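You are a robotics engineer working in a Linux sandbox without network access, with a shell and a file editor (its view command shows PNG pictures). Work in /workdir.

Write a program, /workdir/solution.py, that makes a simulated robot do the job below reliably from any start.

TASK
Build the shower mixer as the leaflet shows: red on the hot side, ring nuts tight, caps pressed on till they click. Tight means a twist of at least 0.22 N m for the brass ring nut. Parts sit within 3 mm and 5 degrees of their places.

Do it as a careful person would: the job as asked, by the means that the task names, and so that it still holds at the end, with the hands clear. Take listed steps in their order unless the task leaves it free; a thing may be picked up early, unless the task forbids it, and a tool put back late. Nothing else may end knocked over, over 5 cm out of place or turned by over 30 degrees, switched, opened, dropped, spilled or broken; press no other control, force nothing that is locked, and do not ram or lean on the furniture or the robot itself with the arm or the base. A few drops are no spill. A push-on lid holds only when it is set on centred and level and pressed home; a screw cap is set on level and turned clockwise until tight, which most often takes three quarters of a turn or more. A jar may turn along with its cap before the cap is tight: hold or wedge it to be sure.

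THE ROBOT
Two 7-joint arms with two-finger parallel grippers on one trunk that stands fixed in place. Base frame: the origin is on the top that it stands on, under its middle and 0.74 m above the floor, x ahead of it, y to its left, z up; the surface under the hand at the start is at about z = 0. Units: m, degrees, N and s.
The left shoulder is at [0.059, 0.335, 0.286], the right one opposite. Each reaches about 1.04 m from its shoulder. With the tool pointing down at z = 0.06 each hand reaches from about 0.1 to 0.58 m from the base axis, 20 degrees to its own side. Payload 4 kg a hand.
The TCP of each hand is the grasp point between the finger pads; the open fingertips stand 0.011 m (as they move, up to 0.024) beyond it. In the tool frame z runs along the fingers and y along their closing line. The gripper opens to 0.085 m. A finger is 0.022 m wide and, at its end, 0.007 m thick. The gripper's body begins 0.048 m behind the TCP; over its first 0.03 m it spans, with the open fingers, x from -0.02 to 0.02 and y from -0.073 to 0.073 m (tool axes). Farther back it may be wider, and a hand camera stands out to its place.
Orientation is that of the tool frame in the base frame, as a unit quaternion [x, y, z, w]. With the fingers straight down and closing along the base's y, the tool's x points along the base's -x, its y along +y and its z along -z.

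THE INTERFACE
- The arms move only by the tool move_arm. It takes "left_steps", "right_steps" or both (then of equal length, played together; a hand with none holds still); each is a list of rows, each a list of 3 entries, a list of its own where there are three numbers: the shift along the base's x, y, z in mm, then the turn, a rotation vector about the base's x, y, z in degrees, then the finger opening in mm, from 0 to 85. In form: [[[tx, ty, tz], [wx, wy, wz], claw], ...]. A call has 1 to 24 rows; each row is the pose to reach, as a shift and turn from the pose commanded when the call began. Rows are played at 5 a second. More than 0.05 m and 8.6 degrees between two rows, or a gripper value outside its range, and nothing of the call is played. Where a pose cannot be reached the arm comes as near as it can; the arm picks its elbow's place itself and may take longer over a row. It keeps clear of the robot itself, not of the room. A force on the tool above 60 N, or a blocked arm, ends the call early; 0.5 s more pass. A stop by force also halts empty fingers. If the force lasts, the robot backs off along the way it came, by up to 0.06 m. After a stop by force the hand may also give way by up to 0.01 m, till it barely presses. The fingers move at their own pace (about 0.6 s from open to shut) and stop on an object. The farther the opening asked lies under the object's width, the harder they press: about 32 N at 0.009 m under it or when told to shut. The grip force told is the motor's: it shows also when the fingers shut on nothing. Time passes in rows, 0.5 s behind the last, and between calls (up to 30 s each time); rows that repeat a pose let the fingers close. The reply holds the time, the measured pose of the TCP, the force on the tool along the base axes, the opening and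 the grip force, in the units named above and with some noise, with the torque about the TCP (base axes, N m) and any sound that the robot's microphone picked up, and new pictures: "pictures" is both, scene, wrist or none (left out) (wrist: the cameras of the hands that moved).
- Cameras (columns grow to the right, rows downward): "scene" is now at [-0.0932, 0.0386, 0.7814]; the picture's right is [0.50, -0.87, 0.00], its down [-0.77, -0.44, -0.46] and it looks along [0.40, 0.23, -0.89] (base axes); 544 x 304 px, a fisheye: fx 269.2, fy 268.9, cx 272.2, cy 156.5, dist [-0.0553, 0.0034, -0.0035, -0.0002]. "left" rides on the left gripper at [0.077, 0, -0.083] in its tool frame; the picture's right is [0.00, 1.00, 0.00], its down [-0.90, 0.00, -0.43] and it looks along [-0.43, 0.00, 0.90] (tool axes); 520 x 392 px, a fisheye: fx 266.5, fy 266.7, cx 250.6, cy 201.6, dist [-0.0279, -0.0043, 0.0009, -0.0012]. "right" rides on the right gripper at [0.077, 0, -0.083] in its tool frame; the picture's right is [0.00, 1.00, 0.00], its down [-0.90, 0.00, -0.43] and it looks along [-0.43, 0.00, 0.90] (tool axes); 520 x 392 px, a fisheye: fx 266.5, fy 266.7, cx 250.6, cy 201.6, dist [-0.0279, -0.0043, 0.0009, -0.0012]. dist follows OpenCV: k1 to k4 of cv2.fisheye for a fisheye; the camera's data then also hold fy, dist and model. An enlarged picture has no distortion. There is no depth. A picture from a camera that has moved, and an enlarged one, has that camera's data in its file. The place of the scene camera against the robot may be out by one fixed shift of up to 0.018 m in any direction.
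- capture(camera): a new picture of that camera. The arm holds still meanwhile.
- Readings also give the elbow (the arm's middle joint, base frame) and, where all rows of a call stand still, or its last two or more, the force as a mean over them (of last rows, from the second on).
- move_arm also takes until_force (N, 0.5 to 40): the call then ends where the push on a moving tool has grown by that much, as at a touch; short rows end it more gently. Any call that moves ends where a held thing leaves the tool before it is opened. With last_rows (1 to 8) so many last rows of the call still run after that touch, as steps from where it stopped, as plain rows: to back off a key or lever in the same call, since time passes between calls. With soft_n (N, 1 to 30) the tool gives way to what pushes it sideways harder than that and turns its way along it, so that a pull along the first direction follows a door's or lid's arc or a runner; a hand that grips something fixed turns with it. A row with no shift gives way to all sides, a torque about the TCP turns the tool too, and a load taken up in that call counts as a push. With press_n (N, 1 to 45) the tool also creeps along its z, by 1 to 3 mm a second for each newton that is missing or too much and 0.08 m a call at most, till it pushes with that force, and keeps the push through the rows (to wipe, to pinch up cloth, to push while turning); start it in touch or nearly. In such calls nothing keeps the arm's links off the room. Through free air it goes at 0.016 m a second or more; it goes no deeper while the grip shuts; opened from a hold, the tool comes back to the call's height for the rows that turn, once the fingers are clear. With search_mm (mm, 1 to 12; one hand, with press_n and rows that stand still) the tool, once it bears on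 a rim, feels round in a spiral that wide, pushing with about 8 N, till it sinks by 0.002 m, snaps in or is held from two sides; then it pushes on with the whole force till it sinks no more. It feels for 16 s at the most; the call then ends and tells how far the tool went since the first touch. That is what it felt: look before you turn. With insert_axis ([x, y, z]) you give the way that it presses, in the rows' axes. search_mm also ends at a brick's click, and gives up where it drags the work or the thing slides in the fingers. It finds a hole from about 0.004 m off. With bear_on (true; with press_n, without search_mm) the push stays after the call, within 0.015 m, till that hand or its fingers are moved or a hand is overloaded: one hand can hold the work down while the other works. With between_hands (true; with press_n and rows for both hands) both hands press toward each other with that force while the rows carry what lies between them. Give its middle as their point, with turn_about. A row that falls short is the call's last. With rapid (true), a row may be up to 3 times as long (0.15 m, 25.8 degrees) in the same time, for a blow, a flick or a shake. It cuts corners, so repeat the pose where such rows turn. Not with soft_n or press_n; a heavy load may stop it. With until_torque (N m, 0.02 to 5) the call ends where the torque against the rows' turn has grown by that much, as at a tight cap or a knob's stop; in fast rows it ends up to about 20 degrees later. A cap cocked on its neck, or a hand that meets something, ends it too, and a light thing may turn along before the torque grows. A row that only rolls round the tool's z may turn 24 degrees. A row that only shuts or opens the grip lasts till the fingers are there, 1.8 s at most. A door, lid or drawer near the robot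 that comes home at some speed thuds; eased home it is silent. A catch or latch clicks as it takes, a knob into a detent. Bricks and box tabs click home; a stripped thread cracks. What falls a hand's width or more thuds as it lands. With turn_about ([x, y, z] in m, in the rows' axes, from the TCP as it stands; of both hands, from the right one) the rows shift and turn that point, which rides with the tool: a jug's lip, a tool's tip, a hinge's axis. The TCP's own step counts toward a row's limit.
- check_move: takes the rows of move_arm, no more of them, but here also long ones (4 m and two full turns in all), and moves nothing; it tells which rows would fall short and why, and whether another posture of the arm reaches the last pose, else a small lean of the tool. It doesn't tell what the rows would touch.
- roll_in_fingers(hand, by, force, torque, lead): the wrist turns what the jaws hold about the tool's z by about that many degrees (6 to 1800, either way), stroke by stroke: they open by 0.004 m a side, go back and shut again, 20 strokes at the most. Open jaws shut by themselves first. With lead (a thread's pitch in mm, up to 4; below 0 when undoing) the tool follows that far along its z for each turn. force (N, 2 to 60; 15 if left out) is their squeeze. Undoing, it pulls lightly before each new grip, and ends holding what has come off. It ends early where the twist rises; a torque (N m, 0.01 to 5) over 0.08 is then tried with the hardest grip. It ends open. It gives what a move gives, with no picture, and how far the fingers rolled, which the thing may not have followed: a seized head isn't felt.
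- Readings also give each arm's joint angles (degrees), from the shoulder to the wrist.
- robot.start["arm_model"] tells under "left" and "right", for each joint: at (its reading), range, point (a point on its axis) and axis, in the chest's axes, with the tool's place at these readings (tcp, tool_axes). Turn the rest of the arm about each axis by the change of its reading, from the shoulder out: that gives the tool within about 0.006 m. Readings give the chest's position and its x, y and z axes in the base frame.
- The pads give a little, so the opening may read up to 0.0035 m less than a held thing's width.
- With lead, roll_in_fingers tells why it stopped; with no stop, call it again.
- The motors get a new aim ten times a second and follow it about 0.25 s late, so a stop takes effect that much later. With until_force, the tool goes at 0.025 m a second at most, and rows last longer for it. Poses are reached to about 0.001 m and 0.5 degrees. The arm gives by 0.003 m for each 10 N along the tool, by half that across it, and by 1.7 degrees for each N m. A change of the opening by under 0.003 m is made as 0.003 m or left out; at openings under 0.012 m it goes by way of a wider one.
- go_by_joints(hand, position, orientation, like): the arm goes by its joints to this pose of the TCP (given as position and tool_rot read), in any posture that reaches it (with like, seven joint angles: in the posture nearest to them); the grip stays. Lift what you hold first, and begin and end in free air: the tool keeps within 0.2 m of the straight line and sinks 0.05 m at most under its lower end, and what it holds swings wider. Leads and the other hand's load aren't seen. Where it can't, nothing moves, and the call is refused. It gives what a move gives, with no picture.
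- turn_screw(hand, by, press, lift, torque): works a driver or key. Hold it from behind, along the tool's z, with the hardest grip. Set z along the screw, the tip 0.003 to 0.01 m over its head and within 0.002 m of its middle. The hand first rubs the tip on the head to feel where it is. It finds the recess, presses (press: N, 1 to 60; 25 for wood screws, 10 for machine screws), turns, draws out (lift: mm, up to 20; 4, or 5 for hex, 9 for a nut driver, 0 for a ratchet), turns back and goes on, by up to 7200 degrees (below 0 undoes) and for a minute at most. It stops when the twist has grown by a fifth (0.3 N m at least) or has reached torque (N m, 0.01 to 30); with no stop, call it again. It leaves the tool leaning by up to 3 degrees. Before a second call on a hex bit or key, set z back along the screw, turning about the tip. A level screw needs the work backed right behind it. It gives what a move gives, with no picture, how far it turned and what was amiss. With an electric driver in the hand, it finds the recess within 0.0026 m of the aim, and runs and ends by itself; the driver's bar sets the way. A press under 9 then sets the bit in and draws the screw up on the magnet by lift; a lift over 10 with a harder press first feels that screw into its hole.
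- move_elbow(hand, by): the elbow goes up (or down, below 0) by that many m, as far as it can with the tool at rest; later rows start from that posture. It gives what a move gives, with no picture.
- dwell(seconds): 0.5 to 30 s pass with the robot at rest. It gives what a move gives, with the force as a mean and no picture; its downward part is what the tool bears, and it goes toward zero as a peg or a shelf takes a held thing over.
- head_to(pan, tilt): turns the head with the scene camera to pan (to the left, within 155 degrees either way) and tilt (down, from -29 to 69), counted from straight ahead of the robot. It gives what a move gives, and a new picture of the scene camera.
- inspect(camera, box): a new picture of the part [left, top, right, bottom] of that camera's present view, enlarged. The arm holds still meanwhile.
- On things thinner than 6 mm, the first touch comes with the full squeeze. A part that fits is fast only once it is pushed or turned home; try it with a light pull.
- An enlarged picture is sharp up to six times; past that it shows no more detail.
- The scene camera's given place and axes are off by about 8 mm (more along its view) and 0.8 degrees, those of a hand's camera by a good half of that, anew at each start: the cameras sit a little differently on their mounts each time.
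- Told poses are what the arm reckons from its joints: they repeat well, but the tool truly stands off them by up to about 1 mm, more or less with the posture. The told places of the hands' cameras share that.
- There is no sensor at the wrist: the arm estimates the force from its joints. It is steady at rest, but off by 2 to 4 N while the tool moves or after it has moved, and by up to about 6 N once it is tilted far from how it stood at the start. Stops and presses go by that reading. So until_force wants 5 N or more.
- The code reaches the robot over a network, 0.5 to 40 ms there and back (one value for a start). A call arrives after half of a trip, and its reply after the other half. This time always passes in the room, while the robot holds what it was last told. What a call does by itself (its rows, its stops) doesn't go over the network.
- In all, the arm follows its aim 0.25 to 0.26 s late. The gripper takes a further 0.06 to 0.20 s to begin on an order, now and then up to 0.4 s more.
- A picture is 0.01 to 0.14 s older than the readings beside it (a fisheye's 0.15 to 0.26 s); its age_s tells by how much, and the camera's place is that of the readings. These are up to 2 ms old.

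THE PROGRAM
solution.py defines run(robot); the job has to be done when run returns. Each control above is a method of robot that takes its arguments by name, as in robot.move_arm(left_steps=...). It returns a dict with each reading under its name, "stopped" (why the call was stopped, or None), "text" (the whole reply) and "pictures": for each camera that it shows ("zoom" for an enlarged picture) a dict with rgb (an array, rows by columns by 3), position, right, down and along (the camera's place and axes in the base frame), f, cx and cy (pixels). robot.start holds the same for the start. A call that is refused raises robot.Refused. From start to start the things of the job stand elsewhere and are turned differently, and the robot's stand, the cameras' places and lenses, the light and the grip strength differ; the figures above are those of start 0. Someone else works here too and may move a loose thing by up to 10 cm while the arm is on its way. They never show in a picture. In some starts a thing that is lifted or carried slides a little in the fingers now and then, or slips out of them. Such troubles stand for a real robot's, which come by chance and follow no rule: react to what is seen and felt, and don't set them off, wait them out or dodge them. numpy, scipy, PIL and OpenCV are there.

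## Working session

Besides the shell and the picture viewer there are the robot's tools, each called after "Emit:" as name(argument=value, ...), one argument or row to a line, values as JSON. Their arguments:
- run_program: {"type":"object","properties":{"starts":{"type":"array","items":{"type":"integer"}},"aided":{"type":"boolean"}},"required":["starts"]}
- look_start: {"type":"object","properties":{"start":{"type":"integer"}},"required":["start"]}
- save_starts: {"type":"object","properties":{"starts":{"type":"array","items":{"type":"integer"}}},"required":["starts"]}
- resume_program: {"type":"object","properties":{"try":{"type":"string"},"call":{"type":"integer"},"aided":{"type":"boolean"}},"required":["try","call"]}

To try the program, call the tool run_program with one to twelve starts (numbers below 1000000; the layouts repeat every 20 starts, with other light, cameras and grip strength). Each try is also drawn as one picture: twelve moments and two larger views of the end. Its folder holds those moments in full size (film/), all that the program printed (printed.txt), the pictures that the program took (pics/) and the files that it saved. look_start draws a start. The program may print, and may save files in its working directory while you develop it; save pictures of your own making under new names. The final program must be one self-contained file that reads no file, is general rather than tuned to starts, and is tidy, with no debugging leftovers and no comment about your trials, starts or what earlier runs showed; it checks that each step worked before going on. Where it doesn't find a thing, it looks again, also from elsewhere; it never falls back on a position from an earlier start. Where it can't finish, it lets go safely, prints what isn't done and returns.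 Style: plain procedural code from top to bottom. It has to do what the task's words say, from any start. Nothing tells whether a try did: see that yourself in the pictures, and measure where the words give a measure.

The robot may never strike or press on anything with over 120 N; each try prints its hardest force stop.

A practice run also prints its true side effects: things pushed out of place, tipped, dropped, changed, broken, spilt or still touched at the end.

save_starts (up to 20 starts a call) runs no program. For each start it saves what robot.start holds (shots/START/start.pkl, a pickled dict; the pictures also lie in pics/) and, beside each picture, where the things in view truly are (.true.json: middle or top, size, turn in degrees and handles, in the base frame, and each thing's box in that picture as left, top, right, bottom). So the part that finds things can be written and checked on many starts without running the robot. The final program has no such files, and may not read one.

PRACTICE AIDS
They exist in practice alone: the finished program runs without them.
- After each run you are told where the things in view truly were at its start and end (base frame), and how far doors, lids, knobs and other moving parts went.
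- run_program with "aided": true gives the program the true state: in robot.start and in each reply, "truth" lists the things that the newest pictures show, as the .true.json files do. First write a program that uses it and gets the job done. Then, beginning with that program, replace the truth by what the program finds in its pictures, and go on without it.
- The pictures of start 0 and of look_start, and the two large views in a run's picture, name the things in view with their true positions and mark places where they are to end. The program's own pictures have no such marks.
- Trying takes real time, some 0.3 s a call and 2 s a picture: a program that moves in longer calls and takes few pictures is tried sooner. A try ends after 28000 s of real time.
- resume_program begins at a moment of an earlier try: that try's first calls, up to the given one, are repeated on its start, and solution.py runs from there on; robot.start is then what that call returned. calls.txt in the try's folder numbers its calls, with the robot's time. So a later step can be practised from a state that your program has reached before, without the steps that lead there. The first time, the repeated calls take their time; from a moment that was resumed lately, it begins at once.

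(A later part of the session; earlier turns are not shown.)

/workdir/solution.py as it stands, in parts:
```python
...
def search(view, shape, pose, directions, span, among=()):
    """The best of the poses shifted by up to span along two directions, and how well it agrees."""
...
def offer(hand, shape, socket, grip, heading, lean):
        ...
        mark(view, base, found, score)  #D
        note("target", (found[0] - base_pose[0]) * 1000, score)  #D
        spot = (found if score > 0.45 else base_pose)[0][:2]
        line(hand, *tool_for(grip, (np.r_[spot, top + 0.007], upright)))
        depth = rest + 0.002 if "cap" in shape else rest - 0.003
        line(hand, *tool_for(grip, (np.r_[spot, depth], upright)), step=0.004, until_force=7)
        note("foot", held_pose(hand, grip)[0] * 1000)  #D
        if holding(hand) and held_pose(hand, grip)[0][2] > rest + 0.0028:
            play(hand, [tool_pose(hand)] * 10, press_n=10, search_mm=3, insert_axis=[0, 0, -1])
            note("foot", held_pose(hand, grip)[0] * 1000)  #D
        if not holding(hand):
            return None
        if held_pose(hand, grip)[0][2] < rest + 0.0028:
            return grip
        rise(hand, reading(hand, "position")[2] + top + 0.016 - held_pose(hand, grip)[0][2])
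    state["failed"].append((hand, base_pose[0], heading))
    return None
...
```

```bash
cd /workdir && cp solution.py dev/sol_v1.py && cat > dev/an.py <<'E'
# an.py RUN... : anomalies of runs
import sys,re,glob
def nums(s): return [float(x) for x in re.findall(r'-?\d+\.?\d*(?:e-?\d+)?',s)]
for d in sorted(sum([glob.glob(f'/workdir/runs/{a}*') for a in sys.argv[1:]],[])):
    print('==',d.split('/')[-1]); step=''; view=''; plans=0
    for l in open(d+'/log.txt'):
        l=l.rstrip(); out=None
        if ' view ' in l and not l.startswith('#'): view=l.split()[-1]
        if l.startswith('# CHECKPOINT'): step=l.split()[2]
        elif l.startswith('# sight'):
            n=nums(l[l.index('['):])
            if n[-1]<0.6 or max(map(abs,n[3:6]))>3.5: out=l
        elif l.startswith('# held'):
            n=nums(l[l.index('['):])
            if n[-1]<0.62 or max(map(abs,n[:3]))>1.6 or max(map(abs,n[3:6]))>1.5: out=l
        elif l.startswith('# target'):
            n=nums(l)
            if n[-1]<0.55 or max(map(abs,n[:3]))>2.5: out=l
        elif l.startswith('# check'):
            n=nums(l)
            if n[-1]<0.6 or max(map(abs,n[:2]))>2.5 or (abs(n[2])>2 and not 4<n[2]<7) or max(map(abs,n[3:6]))>2: out=l
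        elif l.startswith('# mount'):
            if nums(l)[-1]>4.5: out=l
        elif l.startswith('# cal'):
            if nums(l)[-1]<0.6: out=l
        elif l.startswith('# plan'):
            m=re.search(r'\(\(([\d.inf]+)',l)
            if m and float(m.group(1))>90: out=l
        elif l.startswith('# scan'):
            if step: out=l[:60]
        elif l.startswith(('# REF','# Trace','# !')) or 'Error' in l: out=l
        elif not l.startswith('#'):
            m=re.search(r'>> (.*)',l); x=m.group(1) if m else ''
            x=re.sub(r'stopped in row \d+ \(\w+ hand\): TOUCH|heard: snap|fingers rolled: [\d.]+|strokes: \d+|stopped: the twist at the wrist rose to the torque asked for|\|','',x).strip()
            if "'by': 0.3" in l: x=''
            if x or 'search_mm' in l: out=re.sub(r' F\[.*?w',' w',re.sub(r' j\[.*?\]','',l.split('>>')[0]))+' >> '+x.replace('hand out of reach approached as far as the arm can','OOR')
        if out: print(f'{step} v{view}',out[:260])
E
python3 dev/an.py 020
```

```text
== 020_start20
s1 v18 # sight short cartridge [351.8 488.9 4.033] [-4.17 8.268 0.03342] 0.1759
s1 v19 # scan br.nut[279, 546, 4]1.33 br.nut[279, 411, 4]1.31 br.nu
s1 v22 # held short cartridge [1.865 -0.5171 0.6185] [-0.02158 0.5426 0] 0.6735
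s6 v48 # held plate [0.1281 -1.368 0.5863] [-0.1366 0.2935 -0.2479] 0.6083
s6 v48 # target [1.585 1.637 -0.0145] 0.3387
s12 v72 296 move l t763.5 p[308.8 146.8 137.8] hd-45.1 ln5.3 rl-0.3 w18.4 g44.0 e0.70 {'press_n': 10 'search_mm': 3 'insert_axis': [0 0 -1]}  >> the left tool went since the first touch: [-0.0001 0.0011 0.0002]  stopped in row 10 (left hand): it sank and bears again o
== 020_start31
s4 v34 146 move l t364.3 p[254.3 141.0 190.8] hd73.7 ln14.9 rl0.3 w42.5 g36.1 e0.64   >> left OOR: row 7 (row 7: joint 1 7 at its end (1 is at the shoulder); short by 0.005 m and 2.0 degrees)
s4 v34 148 move l t365.8 p[253.2 140.7 190.5] hd74.6 ln14.6 rl0.2 w42.5 g35.7 e0.64   >> left OOR: row 1 (row 1: joint 1 7 at its end (1 is at the shoulder); short by 0.004 m and 1.0 degrees)
s4 v34 150 move l t367.3 p[253.5 140.5 191.4] hd74.6 ln14.6 rl0.2 w42.5 g35.9 e0.64   >> left OOR: row 1 (row 1: joint 1 7 at its end (1 is at the shoulder); short by 0.004 m and 1.0 degrees)
s4 v35 # scan br.nut[229, 361, 4]1.28 br.nut[228, 429, 4]1.28 bl.in
s5 v48 220 move l t587.5 p[261.4 93.0 94.3] hd-74.3 ln0.4 rl0.2 w54.0 g0.1 e0.51 {'until_force': 7}  >> left OOR: row 2 (row 2: joint 1 at its end (1 is at the shoulder); short by 0.004 m and 0.0 degrees)
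s6 v55 # target [0.002527 -0.4874 0.0082] 0.2508
s11 v72 # plan index cap [0.1626 0.3937 0.004] ((inf, left, 0, 0, 330.3), (inf, left, 5, 0, 292.8))
s11 v73 # scan bl.index [163, 464, 4]0.92 re.index [163, 394, 4]0.91
s11 v73 # plan index cap [0.1627 0.3942 0.004] ((inf, left, 0, 0, 330.3), (inf, left, 5, 0, 292.8))
s11 v74 # scan bl.index [163, 464, 4]1.02 re.index [163, 394, 4]0.88
s11 v74 # plan index cap [0.1628 0.3942 0.004] ((inf, left, 0, 0, 330.3), (inf, left, 5, 0, 292.8))
s11 v75 # scan bl.index [163, 464, 4]0.98 re.index [163, 394, 4]0.87
s11 v75 # plan index cap [0.1628 0.3941 0.004] ((inf, left, 0, 0, 330.3), (inf, left, 5, 0, 292.8))
s11 v76 # scan re.index [163, 394, 4]0.92 bl.index [163, 464, 4]0.86
s11 v76 # plan index cap [0.1629 0.3941 0.004] ((inf, left, 0, 0, 330.3), (inf, left, 5, 0, 292.8))
s11 v77 # scan re.index [163, 394, 4]0.92 bl.index [163, 464, 4]0.91
s11 v79 351 move l t890.3 p[446.5 109.1 191.2] hd-33.9 ln39.7 rl-0.9 w18.7 g35.7 e0.70   >> left OOR: row 18 (row 18: joint 1 7 at its end (1 is at the shoulder); short by 0.03 m and 2.0 degrees)
s11 v79 352 move l t891.2 p[448.6 112.2 193.5] hd-32.3 ln39.4 rl-1.2 w18.7 g35.4 e0.70   >> left OOR: row 2 (row 2: joint 1 7 at its end (1 is at the shoulder); short by 0.004 m and 6.0 degrees)
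s11 v79 353 move l t892.0 p[448.9 113.6 194.3] hd-31.5 ln39.4 rl-1.4 w18.7 g36.0 e0.70   >> left OOR: row 1 (row 1: joint 1 7 at its end (1 is at the shoulder); short by 0.002 m and 3.0 degrees)
s11 v79 354 move l t897.0 p[223.7 415.3 190.0] hd-56.7 ln39.9 rl-0.1 w18.7 g35.7 e0.16   >> left OOR: row 22 (row 22: the arm would meet the robot's body; short by 0.009 m and 1.0 degrees)
s11 v79 356 move l t898.5 p[223.0 414.6 190.1] hd-57.0 ln39.9 rl-0.2 w18.7 g35.7 e0.16   >> left OOR: row 1 (row 1: the arm would meet the robot's body; short by 0.033 m and 5.0 degrees)
s11 v79 358 move l t900.0 p[223.0 414.6 190.1] hd-57.0 ln39.9 rl-0.2 w18.7 g36.0 e0.16   >> left OOR: row 1 (row 1: the arm would meet the robot's body; short by 0.033 m and 5.0 degrees)
s11 v80 # scan bl.index [163, 464, 4]0.96 pl.divert[192, -201, 4]0.9
s11 v81 # scan bl.index [163, 464, 4]1.03 pl.divert[192, -201, 4]0.9
s11 v82 # scan bl.index [163, 464, 4]1.03 pl.divert[192, -201, 4]0.9
s11 v82 369 move l t919.5 p[251.6 22.8 349.5] hd-3.6 ln-7.9 rl-0.5 w18.7 g35.4 e0.64   >> left OOR: row 6 (row 6: joint 1 at its end (1 is at the shoulder); short by 0.033 m and 1.0 degrees)
s11 v82 371 move l t921.4 p[253.0 19.4 350.3] hd-3.6 ln-7.8 rl-0.7 w18.7 g35.6 e0.65   >> left OOR: row 1 (row 1: joint 1 at its end (1 is at the shoulder); short by 0.018 m and 0.0 degrees)
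s11 v82 373 move l t923.1 p[253.6 18.6 350.9] hd-3.6 ln-7.9 rl-1.2 w18.7 g35.7 e0.66   >> left OOR: row 1 (row 1: joint 1 at its end (1 is at the shoulder); short by 0.019 m and 0.0 degrees)
s11 v83 # scan pl.divert[190, -204, 4]1.06 bl.index [163, 464, 4]1.0
s11 v84 # scan bl.index [163, 465, 4]0.96 pl.short [300, 491, 4]0.80
s11 v85 # scan bl.index [163, 465, 4]0.96 pl.short [300, 491, 4]0.80
s11 v85 382 move l t941.8 p[241.0 -20.4 348.4] hd66.0 ln-7.9 rl0.2 w18.7 g35.6 e0.67   >> left OOR: row 7 (row 7: joint 1 at its end (1 is at the shoulder); short by 0.016 m and 1.0 degrees)
s11 v85 384 move l t943.3 p[241.7 -21.4 349.8] hd65.9 ln-8.5 rl0.0 w18.7 g35.7 e0.68   >> left OOR: row 1 (row 1: joint 1 at its end (1 is at the shoulder); short by 0.025 m and 1.0 degrees)
s11 v85 386 move l t944.8 p[241.6 -22.3 349.7] hd65.9 ln-8.5 rl0.0 w18.7 g36.2 e0.67   >> left OOR: row 1 (row 1: joint 1 at its end (1 is at the shoulder); short by 0.025 m and 1.0 degrees)
s11 v86 # scan pl.divert[188, -204, 4]1.02 bl.index [163, 465, 4]0.9
s11 v86 389 move l t953.1 p[242.8 407.3 347.8] hd-64.1 ln-7.9 rl-0.3 w18.7 g36.1 e0.55   >> left OOR: row 24 (row 24: joint 6 7 at its end (1 is at the shoulder); short by 0.004 m and 1.0 degrees)
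s11 v86 391 move l t954.6 p[242.9 407.2 346.8] hd-64.5 ln-8.0 rl-0.3 w18.7 g35.8 e0.54   >> left OOR: row 1 (row 1: joint 6 7 at its end (1 is at the shoulder); short by 0.021 m and 6.0 degrees)
s11 v86 393 move l t956.2 p[242.9 407.3 346.2] hd-64.9 ln-7.7 rl0.1 w18.7 g36.1 e0.54   >> left OOR: row 1 (row 1: joint 6 7 at its end (1 is at the shoulder); short by 0.021 m and 5.0 degrees)
s11 v87 # scan bl.index [163, 463, 4]0.98 pl.divert[188, -204, 4]1.0
s11 v88 # scan bl.index [163, 463, 4]0.98 pl.divert[188, -204, 4]1.0
s11 v88 399 move l t965.5 p[247.4 57.9 349.2] hd-72.9 ln-7.8 rl0.2 w18.7 g35.5 e0.67   >> left OOR: row 4 (row 4: joint 1 at its end (1 is at the shoulder); short by 0.007 m and 0.0 degrees)
s11 v88 401 move l t967.0 p[247.4 57.3 350.2] hd-72.6 ln-7.1 rl0.3 w18.7 g35.8 e0.68   >> left OOR: row 1 (row 1: joint 1 at its end (1 is at the shoulder); short by 0.021 m and 0.0 degrees)
s11 v88 403 move l t968.5 p[247.7 55.3 350.2] hd-72.6 ln-7.1 rl0.2 w18.7 g35.9 e0.68   >> left OOR: row 1 (row 1: joint 1 at its end (1 is at the shoulder); short by 0.02 m and 0.0 degrees)
s11 v89 # scan pl.divert[189, -206, 4]0.89 bl.index [163, 463, 4]0.9
== 020_start33
s1 v18 # sight short cartridge [352.6 385.3 3.969] [-1.974 4.396 -0.03132] 0.157
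s1 v19 # scan br.nut[279, 381, 4]1.31 br.nut[278, 449, 4]1.29 br.nu
s6 v50 205 move l t619.8 p[360.7 -170.7 124.0] hd-92.3 ln-0.0 rl0.0 w44.0 g0.1 e0.57   >> stopped in row 5 (left hand): the held thing left the tool
s6 v51 # check [0.6482 -0.6723 -4.395] [-0.04788 0.02867 -0.03591] 0.2382
s6 v52 # scan re.index [213, 347, 4]0.97 bl.index [213, 417, 4]0.95
s6 v53 # scan re.index [213, 347, 4]0.97 bl.index [213, 417, 4]0.95
s6 v54 # scan pl.plate[360, -170, 12]1.29 pl.sleeve[292, -98, 4]1.2
s6 v57 # held plate [0.6737 0.2718 6.305] [0.1348 0.1819 0.1743] 0.5989
s6 v57 # target [1.787 -0.01442 -0.003473] 0.3582
s7 v60 # sight sleeve [290.6 -94.48 3.725] [-0.6524 3.934 -0.002905] 0.008621
s7 v61 # scan pl.sleeve[374, -74, 4]1.23 pl.sleeve[291, -167, 4]1.2
s10 v75 296 move l t755.4 p[222.6 -89.2 125.7] hd-44.9 ln-0.0 rl0.1 w30.8 g0.0 e0.65   >> stopped in row 5 (left hand): the held thing left the tool
s10 v76 # check [4.016 -3.27 -0.4171] [-0.03443 -0.03393 0] 0.081
s10 v77 # scan bl.index [213, 416, 4]0.97 re.index [213, 345, 4]0.94
s10 v78 # scan bl.index [213, 416, 4]0.97 re.index [213, 345, 4]0.94
s10 v79 # scan pl.handle[223, -89, 4]1.07 pl.divert[249, -246, 4]0.9
s12 v92 369 move l t878.4 p[307.2 47.4 140.0] hd-45.2 ln20.3 rl0.8 w18.4 g41.6 e0.69 {'press_n': 10 'search_mm': 3 'insert_axis': [0 0 -1]}  >> the left tool went since the first touch: [-0.0007 -0.0002 0.0002]  stopped in row 10 (left hand): it sank and bears again o
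```

```bash
cd /workdir && wc -l dev/p_*.py && cat dev/build.sh && cat dev/p_head.py dev/p_motion.py
```

```text
  228 dev/p_bench.py
   62 dev/p_head.py
  171 dev/p_motion.py
  294 dev/p_task.py
  297 dev/p_vision.py
 1052 total
#!/bin/bash
# build.sh [final | dev <extra files>]
cd /workdir/dev
if [ "$1" = final ]; then cat p_head.py p_motion.py p_vision.py p_bench.py p_task.py | grep -v '#D$' > ../solution.py
else shift; cat p_head.py p_motion.py p_vision.py p_bench.py p_task.py d_log.py "$@" > ../solution.py; fi
python3 -m py_compile ../solution.py && wc -l ../solution.py
"""Builds the shower mixer in the order of its leaflet, finding and checking every part with the hand cameras."""
import cv2
import numpy as np
from scipy.optimize import least_squares
from scipy.spatial.transform import Rotation

# ---------------------------------------------------------------- the robot (m, degrees)

UP = np.array([0.0, 0.0, 1.0])
LEVEL = np.eye(3)
SHOULDER = {"left": np.array([0.059, 0.335, 0.286]), "right": np.array([0.059, -0.335, 0.286])}
WRIST = 0.3095
WRIST_RANGE = (0.253, 0.72)
CRUISE = 0.19
CAMERA_AT = np.array([0.077, 0.0, -0.083])
CAMERA_SLANT = 25.5

# ---------------------------------------------------------------- the kit (sections in mm)

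# Turned parts: the corners (radius, height) that show as edges, then those that close the section.
CARTRIDGE_FOOT = [(12, 0.6), (12, 5.4), (12, 7.4), (12, 22.6), (8, 22.6), (8, 49.5), (7, 50.5), (4, 50.5)]
SECTIONS = {
    "socket": ([(12.4, -1.2), (13.6, 0), (16.3, 0), (16.9, -0.6)], [(16.9, -24), (12.4, -24)]),
    "long cartridge": (CARTRIDGE_FOOT + [(4, 79.3), (2.8, 80.5)], [(0, 80.5), (0, 0)]),
    "short cartridge": (CARTRIDGE_FOOT + [(4, 65.3), (2.8, 66.5)], [(0, 66.5), (0, 0)]),
    "nut": ([(21.2, 0.6), (20.6, 14), (8.8, 14), (8.8, 11)], [(17.4, 11), (17.4, 0)]),
    "holder": ([(16.4, 0), (16.4, 8), (13.6, 8), (13.6, 0)], []),
    "hole": ([(9.4, 8), (9.4, 0)], [(28, 0), (28, 8)]),
    "sleeve": ([(15, 0.6), (15, 13.8), (14.5, 14.4), (9.6, 14.4), (8.7, 13.3), (8.7, 1.1)], [(9.6, 0)]),
    "handle": ([(21, 0), (21, 22), (5.5, 22), (4.5, 21)], [(4.5, 0)]),
    "index cap": ([(9.5, 0.4), (9.5, 11.1), (7.5, 13.1)], [(0, 13.1), (0, 0)]),
    "diverter cap": ([(15, 0.6), (15, 22.3), (12.9, 24.4)], [(0, 24.4), (0, 0)]),
}
# The circles by which a part is spotted in an overview.
RINGS = {"socket": [(13.0, -0.6), (16.6, 0)], "long cartridge": [(12, 22.6), (8, 49.5), (3.6, 79.8)],
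         "short cartridge": [(12, 22.6), (8, 49.5), (3.6, 65.8)], "nut": [(8.8, 14), (20.8, 14)], "hole": [(9.4, 8)],
         "sleeve": [(9.2, 14), (14.7, 14)], "handle": [(5, 21.5), (21, 22)], "index cap": [(9.5, 11.1), (7.5, 13.1)],
         "diverter cap": [(15, 22.3), (12.9, 24.4)]}
SPACING = 0.075
SOCKET_TOP = 0.058
# Things with three openings in a row, and outlines that are rectangles: length, width, height.
ROWS = {"body": "socket", "plate": "hole"}
RECTANGLES = {"plate": (0.224, 0.056, 0.008), "small tray": (0.2, 0.22, 0.0), "large tray": (0.26, 0.24, 0.0)}
TRAY_FLOOR, TRAY_RIM, PLATE_RAILS = 0.004, 0.012, 0.011
COLOURS = {"long cartridge": ("red", "blue"), "short cartridge": ("plain",), "nut": ("brass",), "index cap": ("red", "blue")}
# For each part (m): the width gripped, the fingertips' height over its foot, and the height of its foot
# where it first comes to rest on the mixer and where it is home.
HANDLING = {"long cartridge": (0.016, 0.024, 0.053, 0.036), "short cartridge": (0.016, 0.024, 0.053, 0.036),
            "nut": (0.043, 0.003, 0.0528, 0.048), "plate": (0.056, -0.002, 0.0623, 0.0623),
            "sleeve": (0.03, 0.003, 0.0708, 0.0708), "handle": (0.043, 0.006, 0.0865, 0.0865),
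            "index cap": (0.019, 0.0025, 0.1099, 0.1087), "diverter cap": (0.03, 0.006, 0.0879, 0.0867)}
NUT_TORQUE, NUT_PITCH = 0.45, 1.6
HOT, MIDDLE, COLD = 1, 0, -1
LEAFLET = [("red cartridge", "long cartridge", "red", HOT), ("white cartridge", "short cartridge", "plain", MIDDLE),
           ("blue cartridge", "long cartridge", "blue", COLD), ("hot ring nut", "nut", "brass", HOT),
           ("middle ring nut", "nut", "brass", MIDDLE), ("cold ring nut", "nut", "brass", COLD),
           ("cover plate", "plate", "plain", MIDDLE), ("hot sleeve", "sleeve", "plain", HOT),
           ("cold sleeve", "sleeve", "plain", COLD), ("hot handle", "handle", "plain", HOT),
           ("cold handle", "handle", "plain", COLD), ("red index cap", "index cap", "red", HOT),
           ("blue index cap", "index cap", "blue", COLD), ("diverter cap", "diverter cap", "plain", MIDDLE)]

state = {}


# ---------------------------------------------------------------- moving

def call(control, **arguments):
    """Runs one control of the robot and keeps its readings."""
    reply = getattr(state["robot"], control)(**arguments)
    if "left_position" in reply:
        state["now"] = reply
    state["aim"].pop(arguments.get("hand"), None)
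    state["clicked"] |= "snap" in reply["text"] or "click" in reply["text"]
    return reply


def reading(hand, name):
    return np.array(state["now"][f"{hand}_{name}"], float)


def tool_pose(hand):
    return reading(hand, "position"), Rotation.from_quat(reading(hand, "tool_rot")).as_matrix()


def attitude(heading, lean=0.0, roll=0.0):
    """Tool axes with the camera toward heading; a positive lean raises the camera."""
    return Rotation.from_euler("ZYX", [heading, -lean, 180 + roll], degrees=True).as_matrix()


def wrap(angle):
    return (angle + 180) % 360 - 180


def arm_coordinates(hand, position, axes):
    """Wrist radius and bearing about the shoulder, TCP height, heading from that bearing, lean, roll."""
    offset = position - WRIST * axes[:, 2] - SHOULDER[hand]
    bearing = np.degrees(np.arctan2(offset[1], offset[0]))
    heading, pitch, roll = Rotation.from_matrix(axes).as_euler("ZYX", degrees=True)
    return np.array([np.hypot(*offset[:2]), bearing, position[2], wrap(heading - bearing), -pitch, wrap(roll - 180)])


def pose_from(hand, coordinates):
    radius, bearing, height, heading, lean, roll = coordinates
    axes = attitude(heading + bearing, lean, roll)
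    position = SHOULDER[hand] + radius * np.array([np.cos(np.radians(bearing)), np.sin(np.radians(bearing)), 0])
    position = position + WRIST * axes[:, 2]
    position[2] = height
    return position, axes


def turn_between(first, second):
    return Rotation.from_matrix(second @ first.T).as_rotvec(degrees=True)


def play(hand, poses, **options):
    """Plays tool poses as rows. Rows count from the commanded pose, which is kept track of here."""
    opening = float(state["opening"][hand] * 1000)
    for first in range(0, len(poses), 24):
        position, axes = state["aim"].get(hand) or tool_pose(hand)
        rows = [[((p - position) * 1000).tolist(), turn_between(axes, a).tolist(), opening]
                for p, a in poses[first:first + 24]]
        reply = call("move_arm", **{f"{hand}_steps": rows}, **options)
        (position, axes), reached = poses[first:first + 24][-1], tool_pose(hand)
        shift, turn = reached[0] - position, turn_between(axes, reached[1])
        state["aim"].pop(hand, None)
        if reply["stopped"] or np.linalg.norm(shift) > 0.003 or np.linalg.norm(turn) > 2:
            break
        if np.linalg.norm(shift) < 0.0015 and np.linalg.norm(turn) < 1.2 and "press_n" not in options:
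            state["aim"][hand] = (position + 0.3 * shift, Rotation.from_rotvec(0.3 * turn, degrees=True).as_matrix() @ axes)
    return reply


def eased(count):
    steps = np.arange(1, count + 1) / count
    return 0.5 * steps + 0.25 * (1 - np.cos(np.pi * steps))


def line(hand, position, axes=None, step=0.03, hold=1, **options):
    """Moves the TCP along a straight line."""
    start, start_axes = tool_pose(hand)
    turn = np.zeros(3) if axes is None else turn_between(start_axes, axes)
    count = int(max(np.linalg.norm(position - start) / step, np.linalg.norm(turn) / 6)) + 1
    poses = [(start + s * (position - start), Rotation.from_rotvec(s * turn, degrees=True).as_matrix() @ start_axes)
             for s in eased(count)]
    return play(hand, poses + poses[-1:] * hold, **options)


def swing(hand, position, axes):
    """Moves past the shoulder, turning the wrist the way that its last joint allows."""
    ends = [arm_coordinates(hand, *tool_pose(hand)), arm_coordinates(hand, position, axes)]
    winding = -np.sign(SHOULDER[hand][1]) * reading(hand, "joint angles")[6]
    ends[0][3] = winding + wrap(ends[0][3] - winding)
    wrists = [end[0] * np.exp(1j * np.radians(end[1])) for end in ends]

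    def pose_at(share):
        wrist = wrists[0] + share * (wrists[1] - wrists[0])
        radius = max(abs(wrist), min(ends[0][0], ends[1][0], 0.27))
        return pose_from(hand, np.r_[radius, np.angle(wrist, deg=True), (ends[0] + share * (ends[1] - ends[0]))[2:]])

    count = 1
    while True:
        poses = [pose_at(share) for share in np.r_[0, eased(count)]]
        if all(np.linalg.norm(b[0] - a[0]) < 0.042 and np.linalg.norm(turn_between(a[1], b[1])) < 8.0
               for a, b in zip(poses, poses[1:])):
            return play(hand, poses[1:] + poses[-1:])
        count += 1 + count // 6


def rise(hand, height=CRUISE):
    position = reading(hand, "position")
    if position[2] < height - 0.003:
        line(hand, np.r_[position[:2], height], step=0.025, hold=0)


def travel(hand, position, axes):
    """Goes to a pose high over the bench, with the other hand out of the way."""
    for other in SHOULDER:
        if other != hand:
            park(other)
    state["parked"].discard(hand)
    return cruise(hand, position, axes)


def cruise(hand, position, axes):
    """Rises and swings to a pose, keeping the elbow up. Tells whether the hand got there."""
    for _ in range(3):
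        rise(hand)
        swing(hand, position, axes)
        now, now_axes = tool_pose(hand)
        sideways = np.cross(UP, now - WRIST * now_axes[:, 2] - SHOULDER[hand])
        if abs((reading(hand, "elbow") - SHOULDER[hand]) @ sideways) > 0.06 * np.linalg.norm(sideways):
            call("move_elbow", hand=hand, by=0.3)
        if np.linalg.norm(now - position) < 0.003 and np.linalg.norm(turn_between(now_axes, axes)) < 2:
            return True
    return False


def park(hand):
    if hand not in state["parked"]:
        side = np.sign(SHOULDER[hand][1])
        cruise(hand, SHOULDER[hand] + [0.26, 0.27 * side, 0.06], attitude(20 * side))
        state["parked"].add(hand)


def reachable(hand, position, axes):
    wrist = position - WRIST * axes[:, 2]
    other_shoulder = SHOULDER[hand] * [1, -1, 1]
    return (WRIST_RANGE[0] < np.linalg.norm(wrist - SHOULDER[hand]) < WRIST_RANGE[1]
            and min(np.hypot(*(point - other_shoulder)[:2]) for point in (wrist, position)) > 0.195
            and abs(arm_coordinates(hand, position, axes)[3]) < 152)


def set_opening(hand, opening, rows=2):
    state["opening"][hand] = opening
    return call("move_arm", **{f"{hand}_steps": [[[0, 0, 0], [0, 0, 0], opening * 1000]] * rows})


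def tip_reach(opening):
    """How far the fingertips stand beyond the TCP."""
    return float(np.interp(opening, [0, 0.016, 0.03, 0.043, 0.056, 0.085], [0.0241, 0.0244, 0.0236, 0.0222, 0.0199, 0.011]))


def hand_boxes(opening):
    """The hand as boxes (low corner, high corner) in the tool's axes; the fingers come first."""
    tip, half = tip_reach(opening), opening / 2
    boxes = []
    for side in (1, -1):
        for width, thickness, front, back in ((0.011, 0.0075, 0, 0.007), (0.011, 0.014, 0.007, 0.04), (0.015, 0.035, 0.04, 0.072)):
            corners = np.array([[-width, side * half, tip - back], [width, side * (half + thickness), tip - front]])
            boxes.append(np.sort(corners, axis=0))
    boxes.append(np.array([[-0.02, -0.073, -0.085], [0.02, 0.073, -0.048]]))
    boxes.append(np.array([[-0.06, -0.04, -0.14], [0.1, 0.04, -0.08]]))
    return boxes
```

```bash
cd /workdir && cat dev/p_bench.py
```

```text
# ---------------------------------------------------------------- finding things

def height_of(shape):
    return 0.008 if shape == "plate" else max(height for _, height in SECTIONS[shape][0]) / 1000


def radius_of(shape):
    """How far a part reaches from its middle."""
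    return 0.115 if shape == "plate" else max(max(radius for radius, _ in SECTIONS[shape][0]) / 1000, height_of(shape) / 2)


def look_down(hand, point, radius, heading=0.0):
    """A picture from high above the point."""
    axes = attitude(heading, -8)
    travel(hand, np.r_[point[:2] + 0.1 * axes[:2, 0], 0.42] - axes @ CAMERA_AT, axes)
    return take_view(hand, np.r_[point[:2], 0.02], radius)


def find_body():
    """Finds the three sockets, and the hot side by the red cap on the pipe's end."""
    for middle in ([0.29, 0.16], [0.29, -0.05], [0.29, 0.37], [0.37, 0.16]):
        middle = np.r_[middle, SOCKET_TOP]
        view = look_down("left", middle, 0.22)
        fits = [refine(view, "body", guess, (0.003, 0.003, 0.008, 0, 0, 2))
                for guess in row_guesses(view, "body", SOCKET_TOP, middle, 0.22)]
        (position, axes), score = max(fits, key=lambda fit: fit[1])
        for turn in (0, 180):
            turned_axes = turned(yaw_of(axes) + turn)
            ends = [colour_at(view, position + np.array([[side * x, 0, -0.022] for x in (0.113, 0.115, 0.117)]) @ turned_axes.T)
                    for side in (HOT, COLD)]
            note("body", position, yaw_of(turned_axes), score, ends)  #D
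            if score > 0.5 and ends == ["red", "blue"]:
                state["body"] = (np.r_[position[:2], SOCKET_TOP], turned_axes)
                return True
    return False


def calibrate(hand):
    """Looks at the body from five sides to learn how the camera sits on the hand, and just where the body is."""
    body = state["body"]
    bearing = np.degrees(np.arctan2(*(body[0] - SHOULDER[hand])[1::-1]))
    sights = []
    for heading, lean, distance in ((125, 12, 0.19), (65, 0, 0.27), (5, -8, 0.19), (-60, 0, 0.27), (-125, 12, 0.19)):
        axes = attitude(bearing + heading, lean)
        ray = attitude(bearing + heading, lean - 13.5)[:, 2]
        travel(hand, body[0] - distance * ray - axes @ CAMERA_AT, axes)
        view = take_view(hand, body[0], 0.11)
        fits = [refine(view, "body", search(view, "body", (body[0] + depth * ray, body[1]), LEVEL[:2], 0.02)[0],
                       (0.005, 0.005, 0.008, 1, 1, 2)) for depth in (-0.008, 0, 0.008)]
        pose, score = max(fits, key=lambda fit: fit[1])
        note("cal", hand, (pose[0] - body[0]) * 1000, yaw_of(pose[1]), score)  #D
        if score > 0.5:
            sights.append((view["picture"], (pose[0] - view["origin"]) @ view["axes"], pose[1][:, 0] @ view["axes"]))
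            grey = tint_at(view, [pose[0] + pose[1] @ [x, y, -0.054] for x in (-0.04, -0.03, 0.03, 0.04) for y in (-0.04, 0.04)])
            state["grey"][hand] = grey / grey.mean()

    def errors(x):
        found = [x[:3] / 0.02, x[3:6] / 0.03]
        for picture, middle, along in sights:
            camera = camera_of(picture, x[:6])
            found.append((camera["origin"] + camera["axes"] @ middle - np.r_[x[6:8], SOCKET_TOP]) / 0.00025)
            found.append((camera["axes"] @ along - [np.cos(x[8]), np.sin(x[8]), 0]) / 0.0012)
        return np.concatenate(found)

    fit = least_squares(errors, np.r_[np.zeros(6), body[0][:2], np.radians(yaw_of(body[1]))], x_scale=0.001)
    note("mount", hand, fit.x[:3] * 1000, np.degrees(fit.x[3:6]), fit.x[6:8] * 1000, np.degrees(fit.x[8]), np.abs(fit.fun).max())  #D
    state["mount"][hand] = fit.x[:6]
    state["body"] = (np.r_[fit.x[6:8], SOCKET_TOP], turned(np.degrees(fit.x[8])))
    return len(sights) >= 4 and np.sqrt(np.mean(fit.fun ** 2)) < 4


def socket_at(socket, height):
    position, axes = state["body"]
    return np.r_[(position + socket * SPACING * axes[:, 0])[:2], height]


def tray_at(position):
    for shape, (middle, axes) in state["trays"].items():
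        if (np.abs((position - middle) @ axes)[:2] < np.array(RECTANGLES[shape][:2]) / 2).all():
            return shape
    return None


def scan(view, middle, span):
    """Renews the list of loose parts round middle from one picture."""
    found = []
    for score, shape, colour, (position, axes) in sorted(spot_parts(view, middle, span), key=lambda part: -part[0]):
        along, across, _ = (position - state["body"][0]) @ state["body"][1]
        on_body = abs(along) < 0.125 and abs(across) < 0.03
        a_holder = shape in ("sleeve", "diverter cap") and tray_at(position) == "small tray"
        if score < 0.75 or colour not in COLOURS.get(shape, ("plain",)) or on_body or a_holder:
            continue
        if shape != "plate":
            ground = TRAY_FLOOR if tray_at(position) else 0.0
            ray = position + height_of(shape) / 2 * UP - view["origin"]
            position = position + ray * (ground - position[2]) / ray[2]
        part = {"shape": shape, "colour": colour, "pose": (position, axes), "score": score}
        if not any(overlap(part, other) for other in found):
            found.append(part)
    for old in state["loose"]:
        spot = old["pose"][0][None] + 0.015 * UP
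        pixel = project(view, spot)[0]
        in_view = (np.abs(spot[0] - middle)[:2] < span - 0.04).all() and (pixel > 50).all() and \
            (pixel < np.array(view["rgb"].shape[1::-1]) - 50).all() and not hidden(view, spot, state["built"])[0]
        if not in_view and not any(overlap(old, part) for part in found):
            found.append(old)
    state["loose"] = found
    note("scan", *[f"{p['colour'][:2]}.{p['shape'][:6]}{(p['pose'][0] * 1000).round().astype(int).tolist()}{p['score']:.2f}" for p in found])  #D


def overlap(first, second):
    """Whether two finds claim the same room."""
    first, second = sorted((first, second), key=lambda part: part["shape"] != "plate")
    offset = (second["pose"][0] - first["pose"][0]) @ first["pose"][1]
    if first["shape"] == "plate":
        return abs(offset[0]) < 0.112 and abs(offset[1]) < 0.028
    return np.hypot(*offset[:2]) < 0.02


def survey(heading):
    """Looks over both sides of the body for the trays and the parts."""
    position, axes = state["body"]
    for side in (0.27, 0.0, -0.29):
        middle = position + [-0.02, side, 0]
        view = look_down("left", middle, 0.21, heading)
        if side:
            fits = {shape: spot_tray(view, shape, middle, 90) for shape in ("small tray", "large tray")}
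            shape = max(fits, key=lambda name: fits[name][1])
            note("tray", shape, fits[shape][0][0], yaw_of(fits[shape][0][1]), [f[1] for f in fits.values()])  #D
            if fits[shape][1] > 0.4:
                state["trays"][shape] = fits[shape][0]
        scan(view, middle, 0.2)


def locate(view, shape, pose, span, slack, frame=LEVEL, among=()):
    """Searches for a shape near a pose and fits it."""
    start = search(view, shape, pose, frame.T[:2], span, among)[0]
    return refine(view, shape, start, slack, frame, among, prior=start)


# ---------------------------------------------------------------- choosing a grip

def surface(shape):
    """Points on the outside of a thing, in its own axes."""
    if shape in RECTANGLES:
        length, width, height = RECTANGLES[shape]
        x, y = np.meshgrid(np.linspace(-1, 1, 57), np.linspace(-1, 1, 57))
        edge = np.maximum(np.abs(x), np.abs(y)) == 1
        points = [np.c_[x[edge] * length / 2, y[edge] * width / 2, np.full(edge.sum(), height + 0.001)]]
        if shape == "small tray":
            points += [surface("holder") + [x, -0.07, -0.007] for x in (-0.06, 0, 0.06)]
        if shape == "large tray":
            points.append([[x, y, 0] for x in (-0.042, -0.035, 0.035, 0.042) for y in np.linspace(-0.108, -0.032, 20)])
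        return np.concatenate(points)
    if shape == "body":
        pipe = [[x, y, -0.012] for x in np.arange(-0.11, 0.111, 0.005) for y in (-0.012, 0.012)]
        stub = [[x, y, -0.014] for y in np.arange(-0.045, 0.046, 0.005) for x in (-0.008, 0.008)]
        return np.concatenate([pipe, stub] + [surface(name) + offset for name, offset in solids_of(shape)])
    corners = np.array(SECTIONS[shape][0]) / 1000
    rings = [first + share * (last - first) for first, last in zip(corners, corners[1:])
             for share in np.linspace(0, 1, int(np.linalg.norm(last - first) / 0.012) + 2)]
    angle = np.linspace(0, 2 * np.pi, 16, endpoint=False)
    return np.concatenate([np.c_[radius * np.cos(angle), radius * np.sin(angle), 0 * angle + height] for radius, height in rings])


def obstacles(near, without):
    """The things round a place as sets of points. All behind the kit counts as taken by the leaflet."""
    things = [(part["shape"], part["pose"]) for part in state["loose"] if part is not without]
    things += [("body", state["body"]), *state["trays"].items(), *state["built"]]
    clouds = [position + surface(shape) @ axes.T for shape, (position, axes) in things]
    y, z = (grid.ravel() for grid in np.meshgrid(near[1] + np.arange(-0.14, 0.14, 0.01), np.arange(0, 0.27, 0.01)))
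    clouds.append(np.c_[state["body"][0][0] + 0.118 + 0.5 * z, y, z])
    clouds = [cloud[np.linalg.norm((cloud - near)[:, :2], axis=1) < np.clip(0.06 + cloud[:, 2] - near[2], 0.06, 0.17)]
              for cloud in clouds]
    return [cloud for cloud in clouds if len(cloud)]


def crowding(position, axes, opening, clouds):
    """Grows as the hand in this pose comes near the things; above 100 it would touch one."""
    if not clouds:
        return 0.0
    local = ((np.concatenate(clouds) - position) @ axes).astype(np.float32)
    boxes = np.array(hand_boxes(opening), np.float32)
    outside = np.maximum(np.maximum(boxes[:, :1] - local, local - boxes[:, 1:]), 0)
    gaps = np.sqrt((outside ** 2).sum(2).min(0))
    gaps = np.minimum.reduceat(gaps, np.cumsum([0] + [len(cloud) for cloud in clouds[:-1]]))
    return float(np.sum(40 * np.exp(-gaps / 0.004) + 100 * (gaps < 0.001)))


def grip_pose(shape, foot, heading, lean):
    """The tool's pose for holding an upright part whose foot is here."""
    width, lowest = HANDLING[shape][:2]
    axes, slope = attitude(heading, lean), np.sin(np.radians(lean))
    contact = foot + (lowest + (0.011 - 0.012 * slope) * slope) * UP
    return contact - axes @ [-0.012 * slope, 0, tip_reach(width)], axes


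def best_heading(hand, shape, pose, lean, clouds):
    """The cost and the heading of the freest grip with this lean. Grips that failed at this place cost more."""
    headings = yaw_of(pose[1]) + (np.array([0, 180]) if shape == "plate" else np.arange(0, 360, 7.5))
    failed = [heading for who, place, heading in state["failed"] if who == hand and np.hypot(*(place - pose[0])[:2]) < 0.01]
    choices = [(np.inf, 0.0)]
    for heading in headings:
        position, axes = grip_pose(shape, pose[0], heading, lean)
        if reachable(hand, position - 0.004 * UP, axes) and reachable(hand, np.r_[position[:2], CRUISE], axes):
            cost = crowding(position, axes, HANDLING[shape][0] + 0.01, clouds)
            cost += (arm_coordinates(hand, position, axes)[3] / 150) ** 2
            cost += sum(5 + 40 * np.cos(np.radians(heading - other)) ** 8 for other in failed)
            choices.append((cost, heading))
    return min(choices)


def plan_grip(part, seat, leans=range(0, 41, 5)):
    """The cost, the hand, its lean, and its headings at the part and at the part's place."""
    shape = part["shape"]
    here, there = obstacles(part["pose"][0], part), obstacles(seat[0], part)
    plans = []
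    for hand in SHOULDER:
        for lean in leans:
            if plans and min(plans)[0] < 0.4 * lean:
                break
            first, pick_heading = best_heading(hand, shape, part["pose"], lean, here)
            second, place_heading = best_heading(hand, shape, seat, lean, there)
            plans.append((first + second + 0.4 * lean + 4 * (hand in state["parked"]), hand, lean, pick_heading, place_heading))
    note("plan", shape, part["pose"][0], sorted(plans)[:2])  #D
    return min(plans)
```

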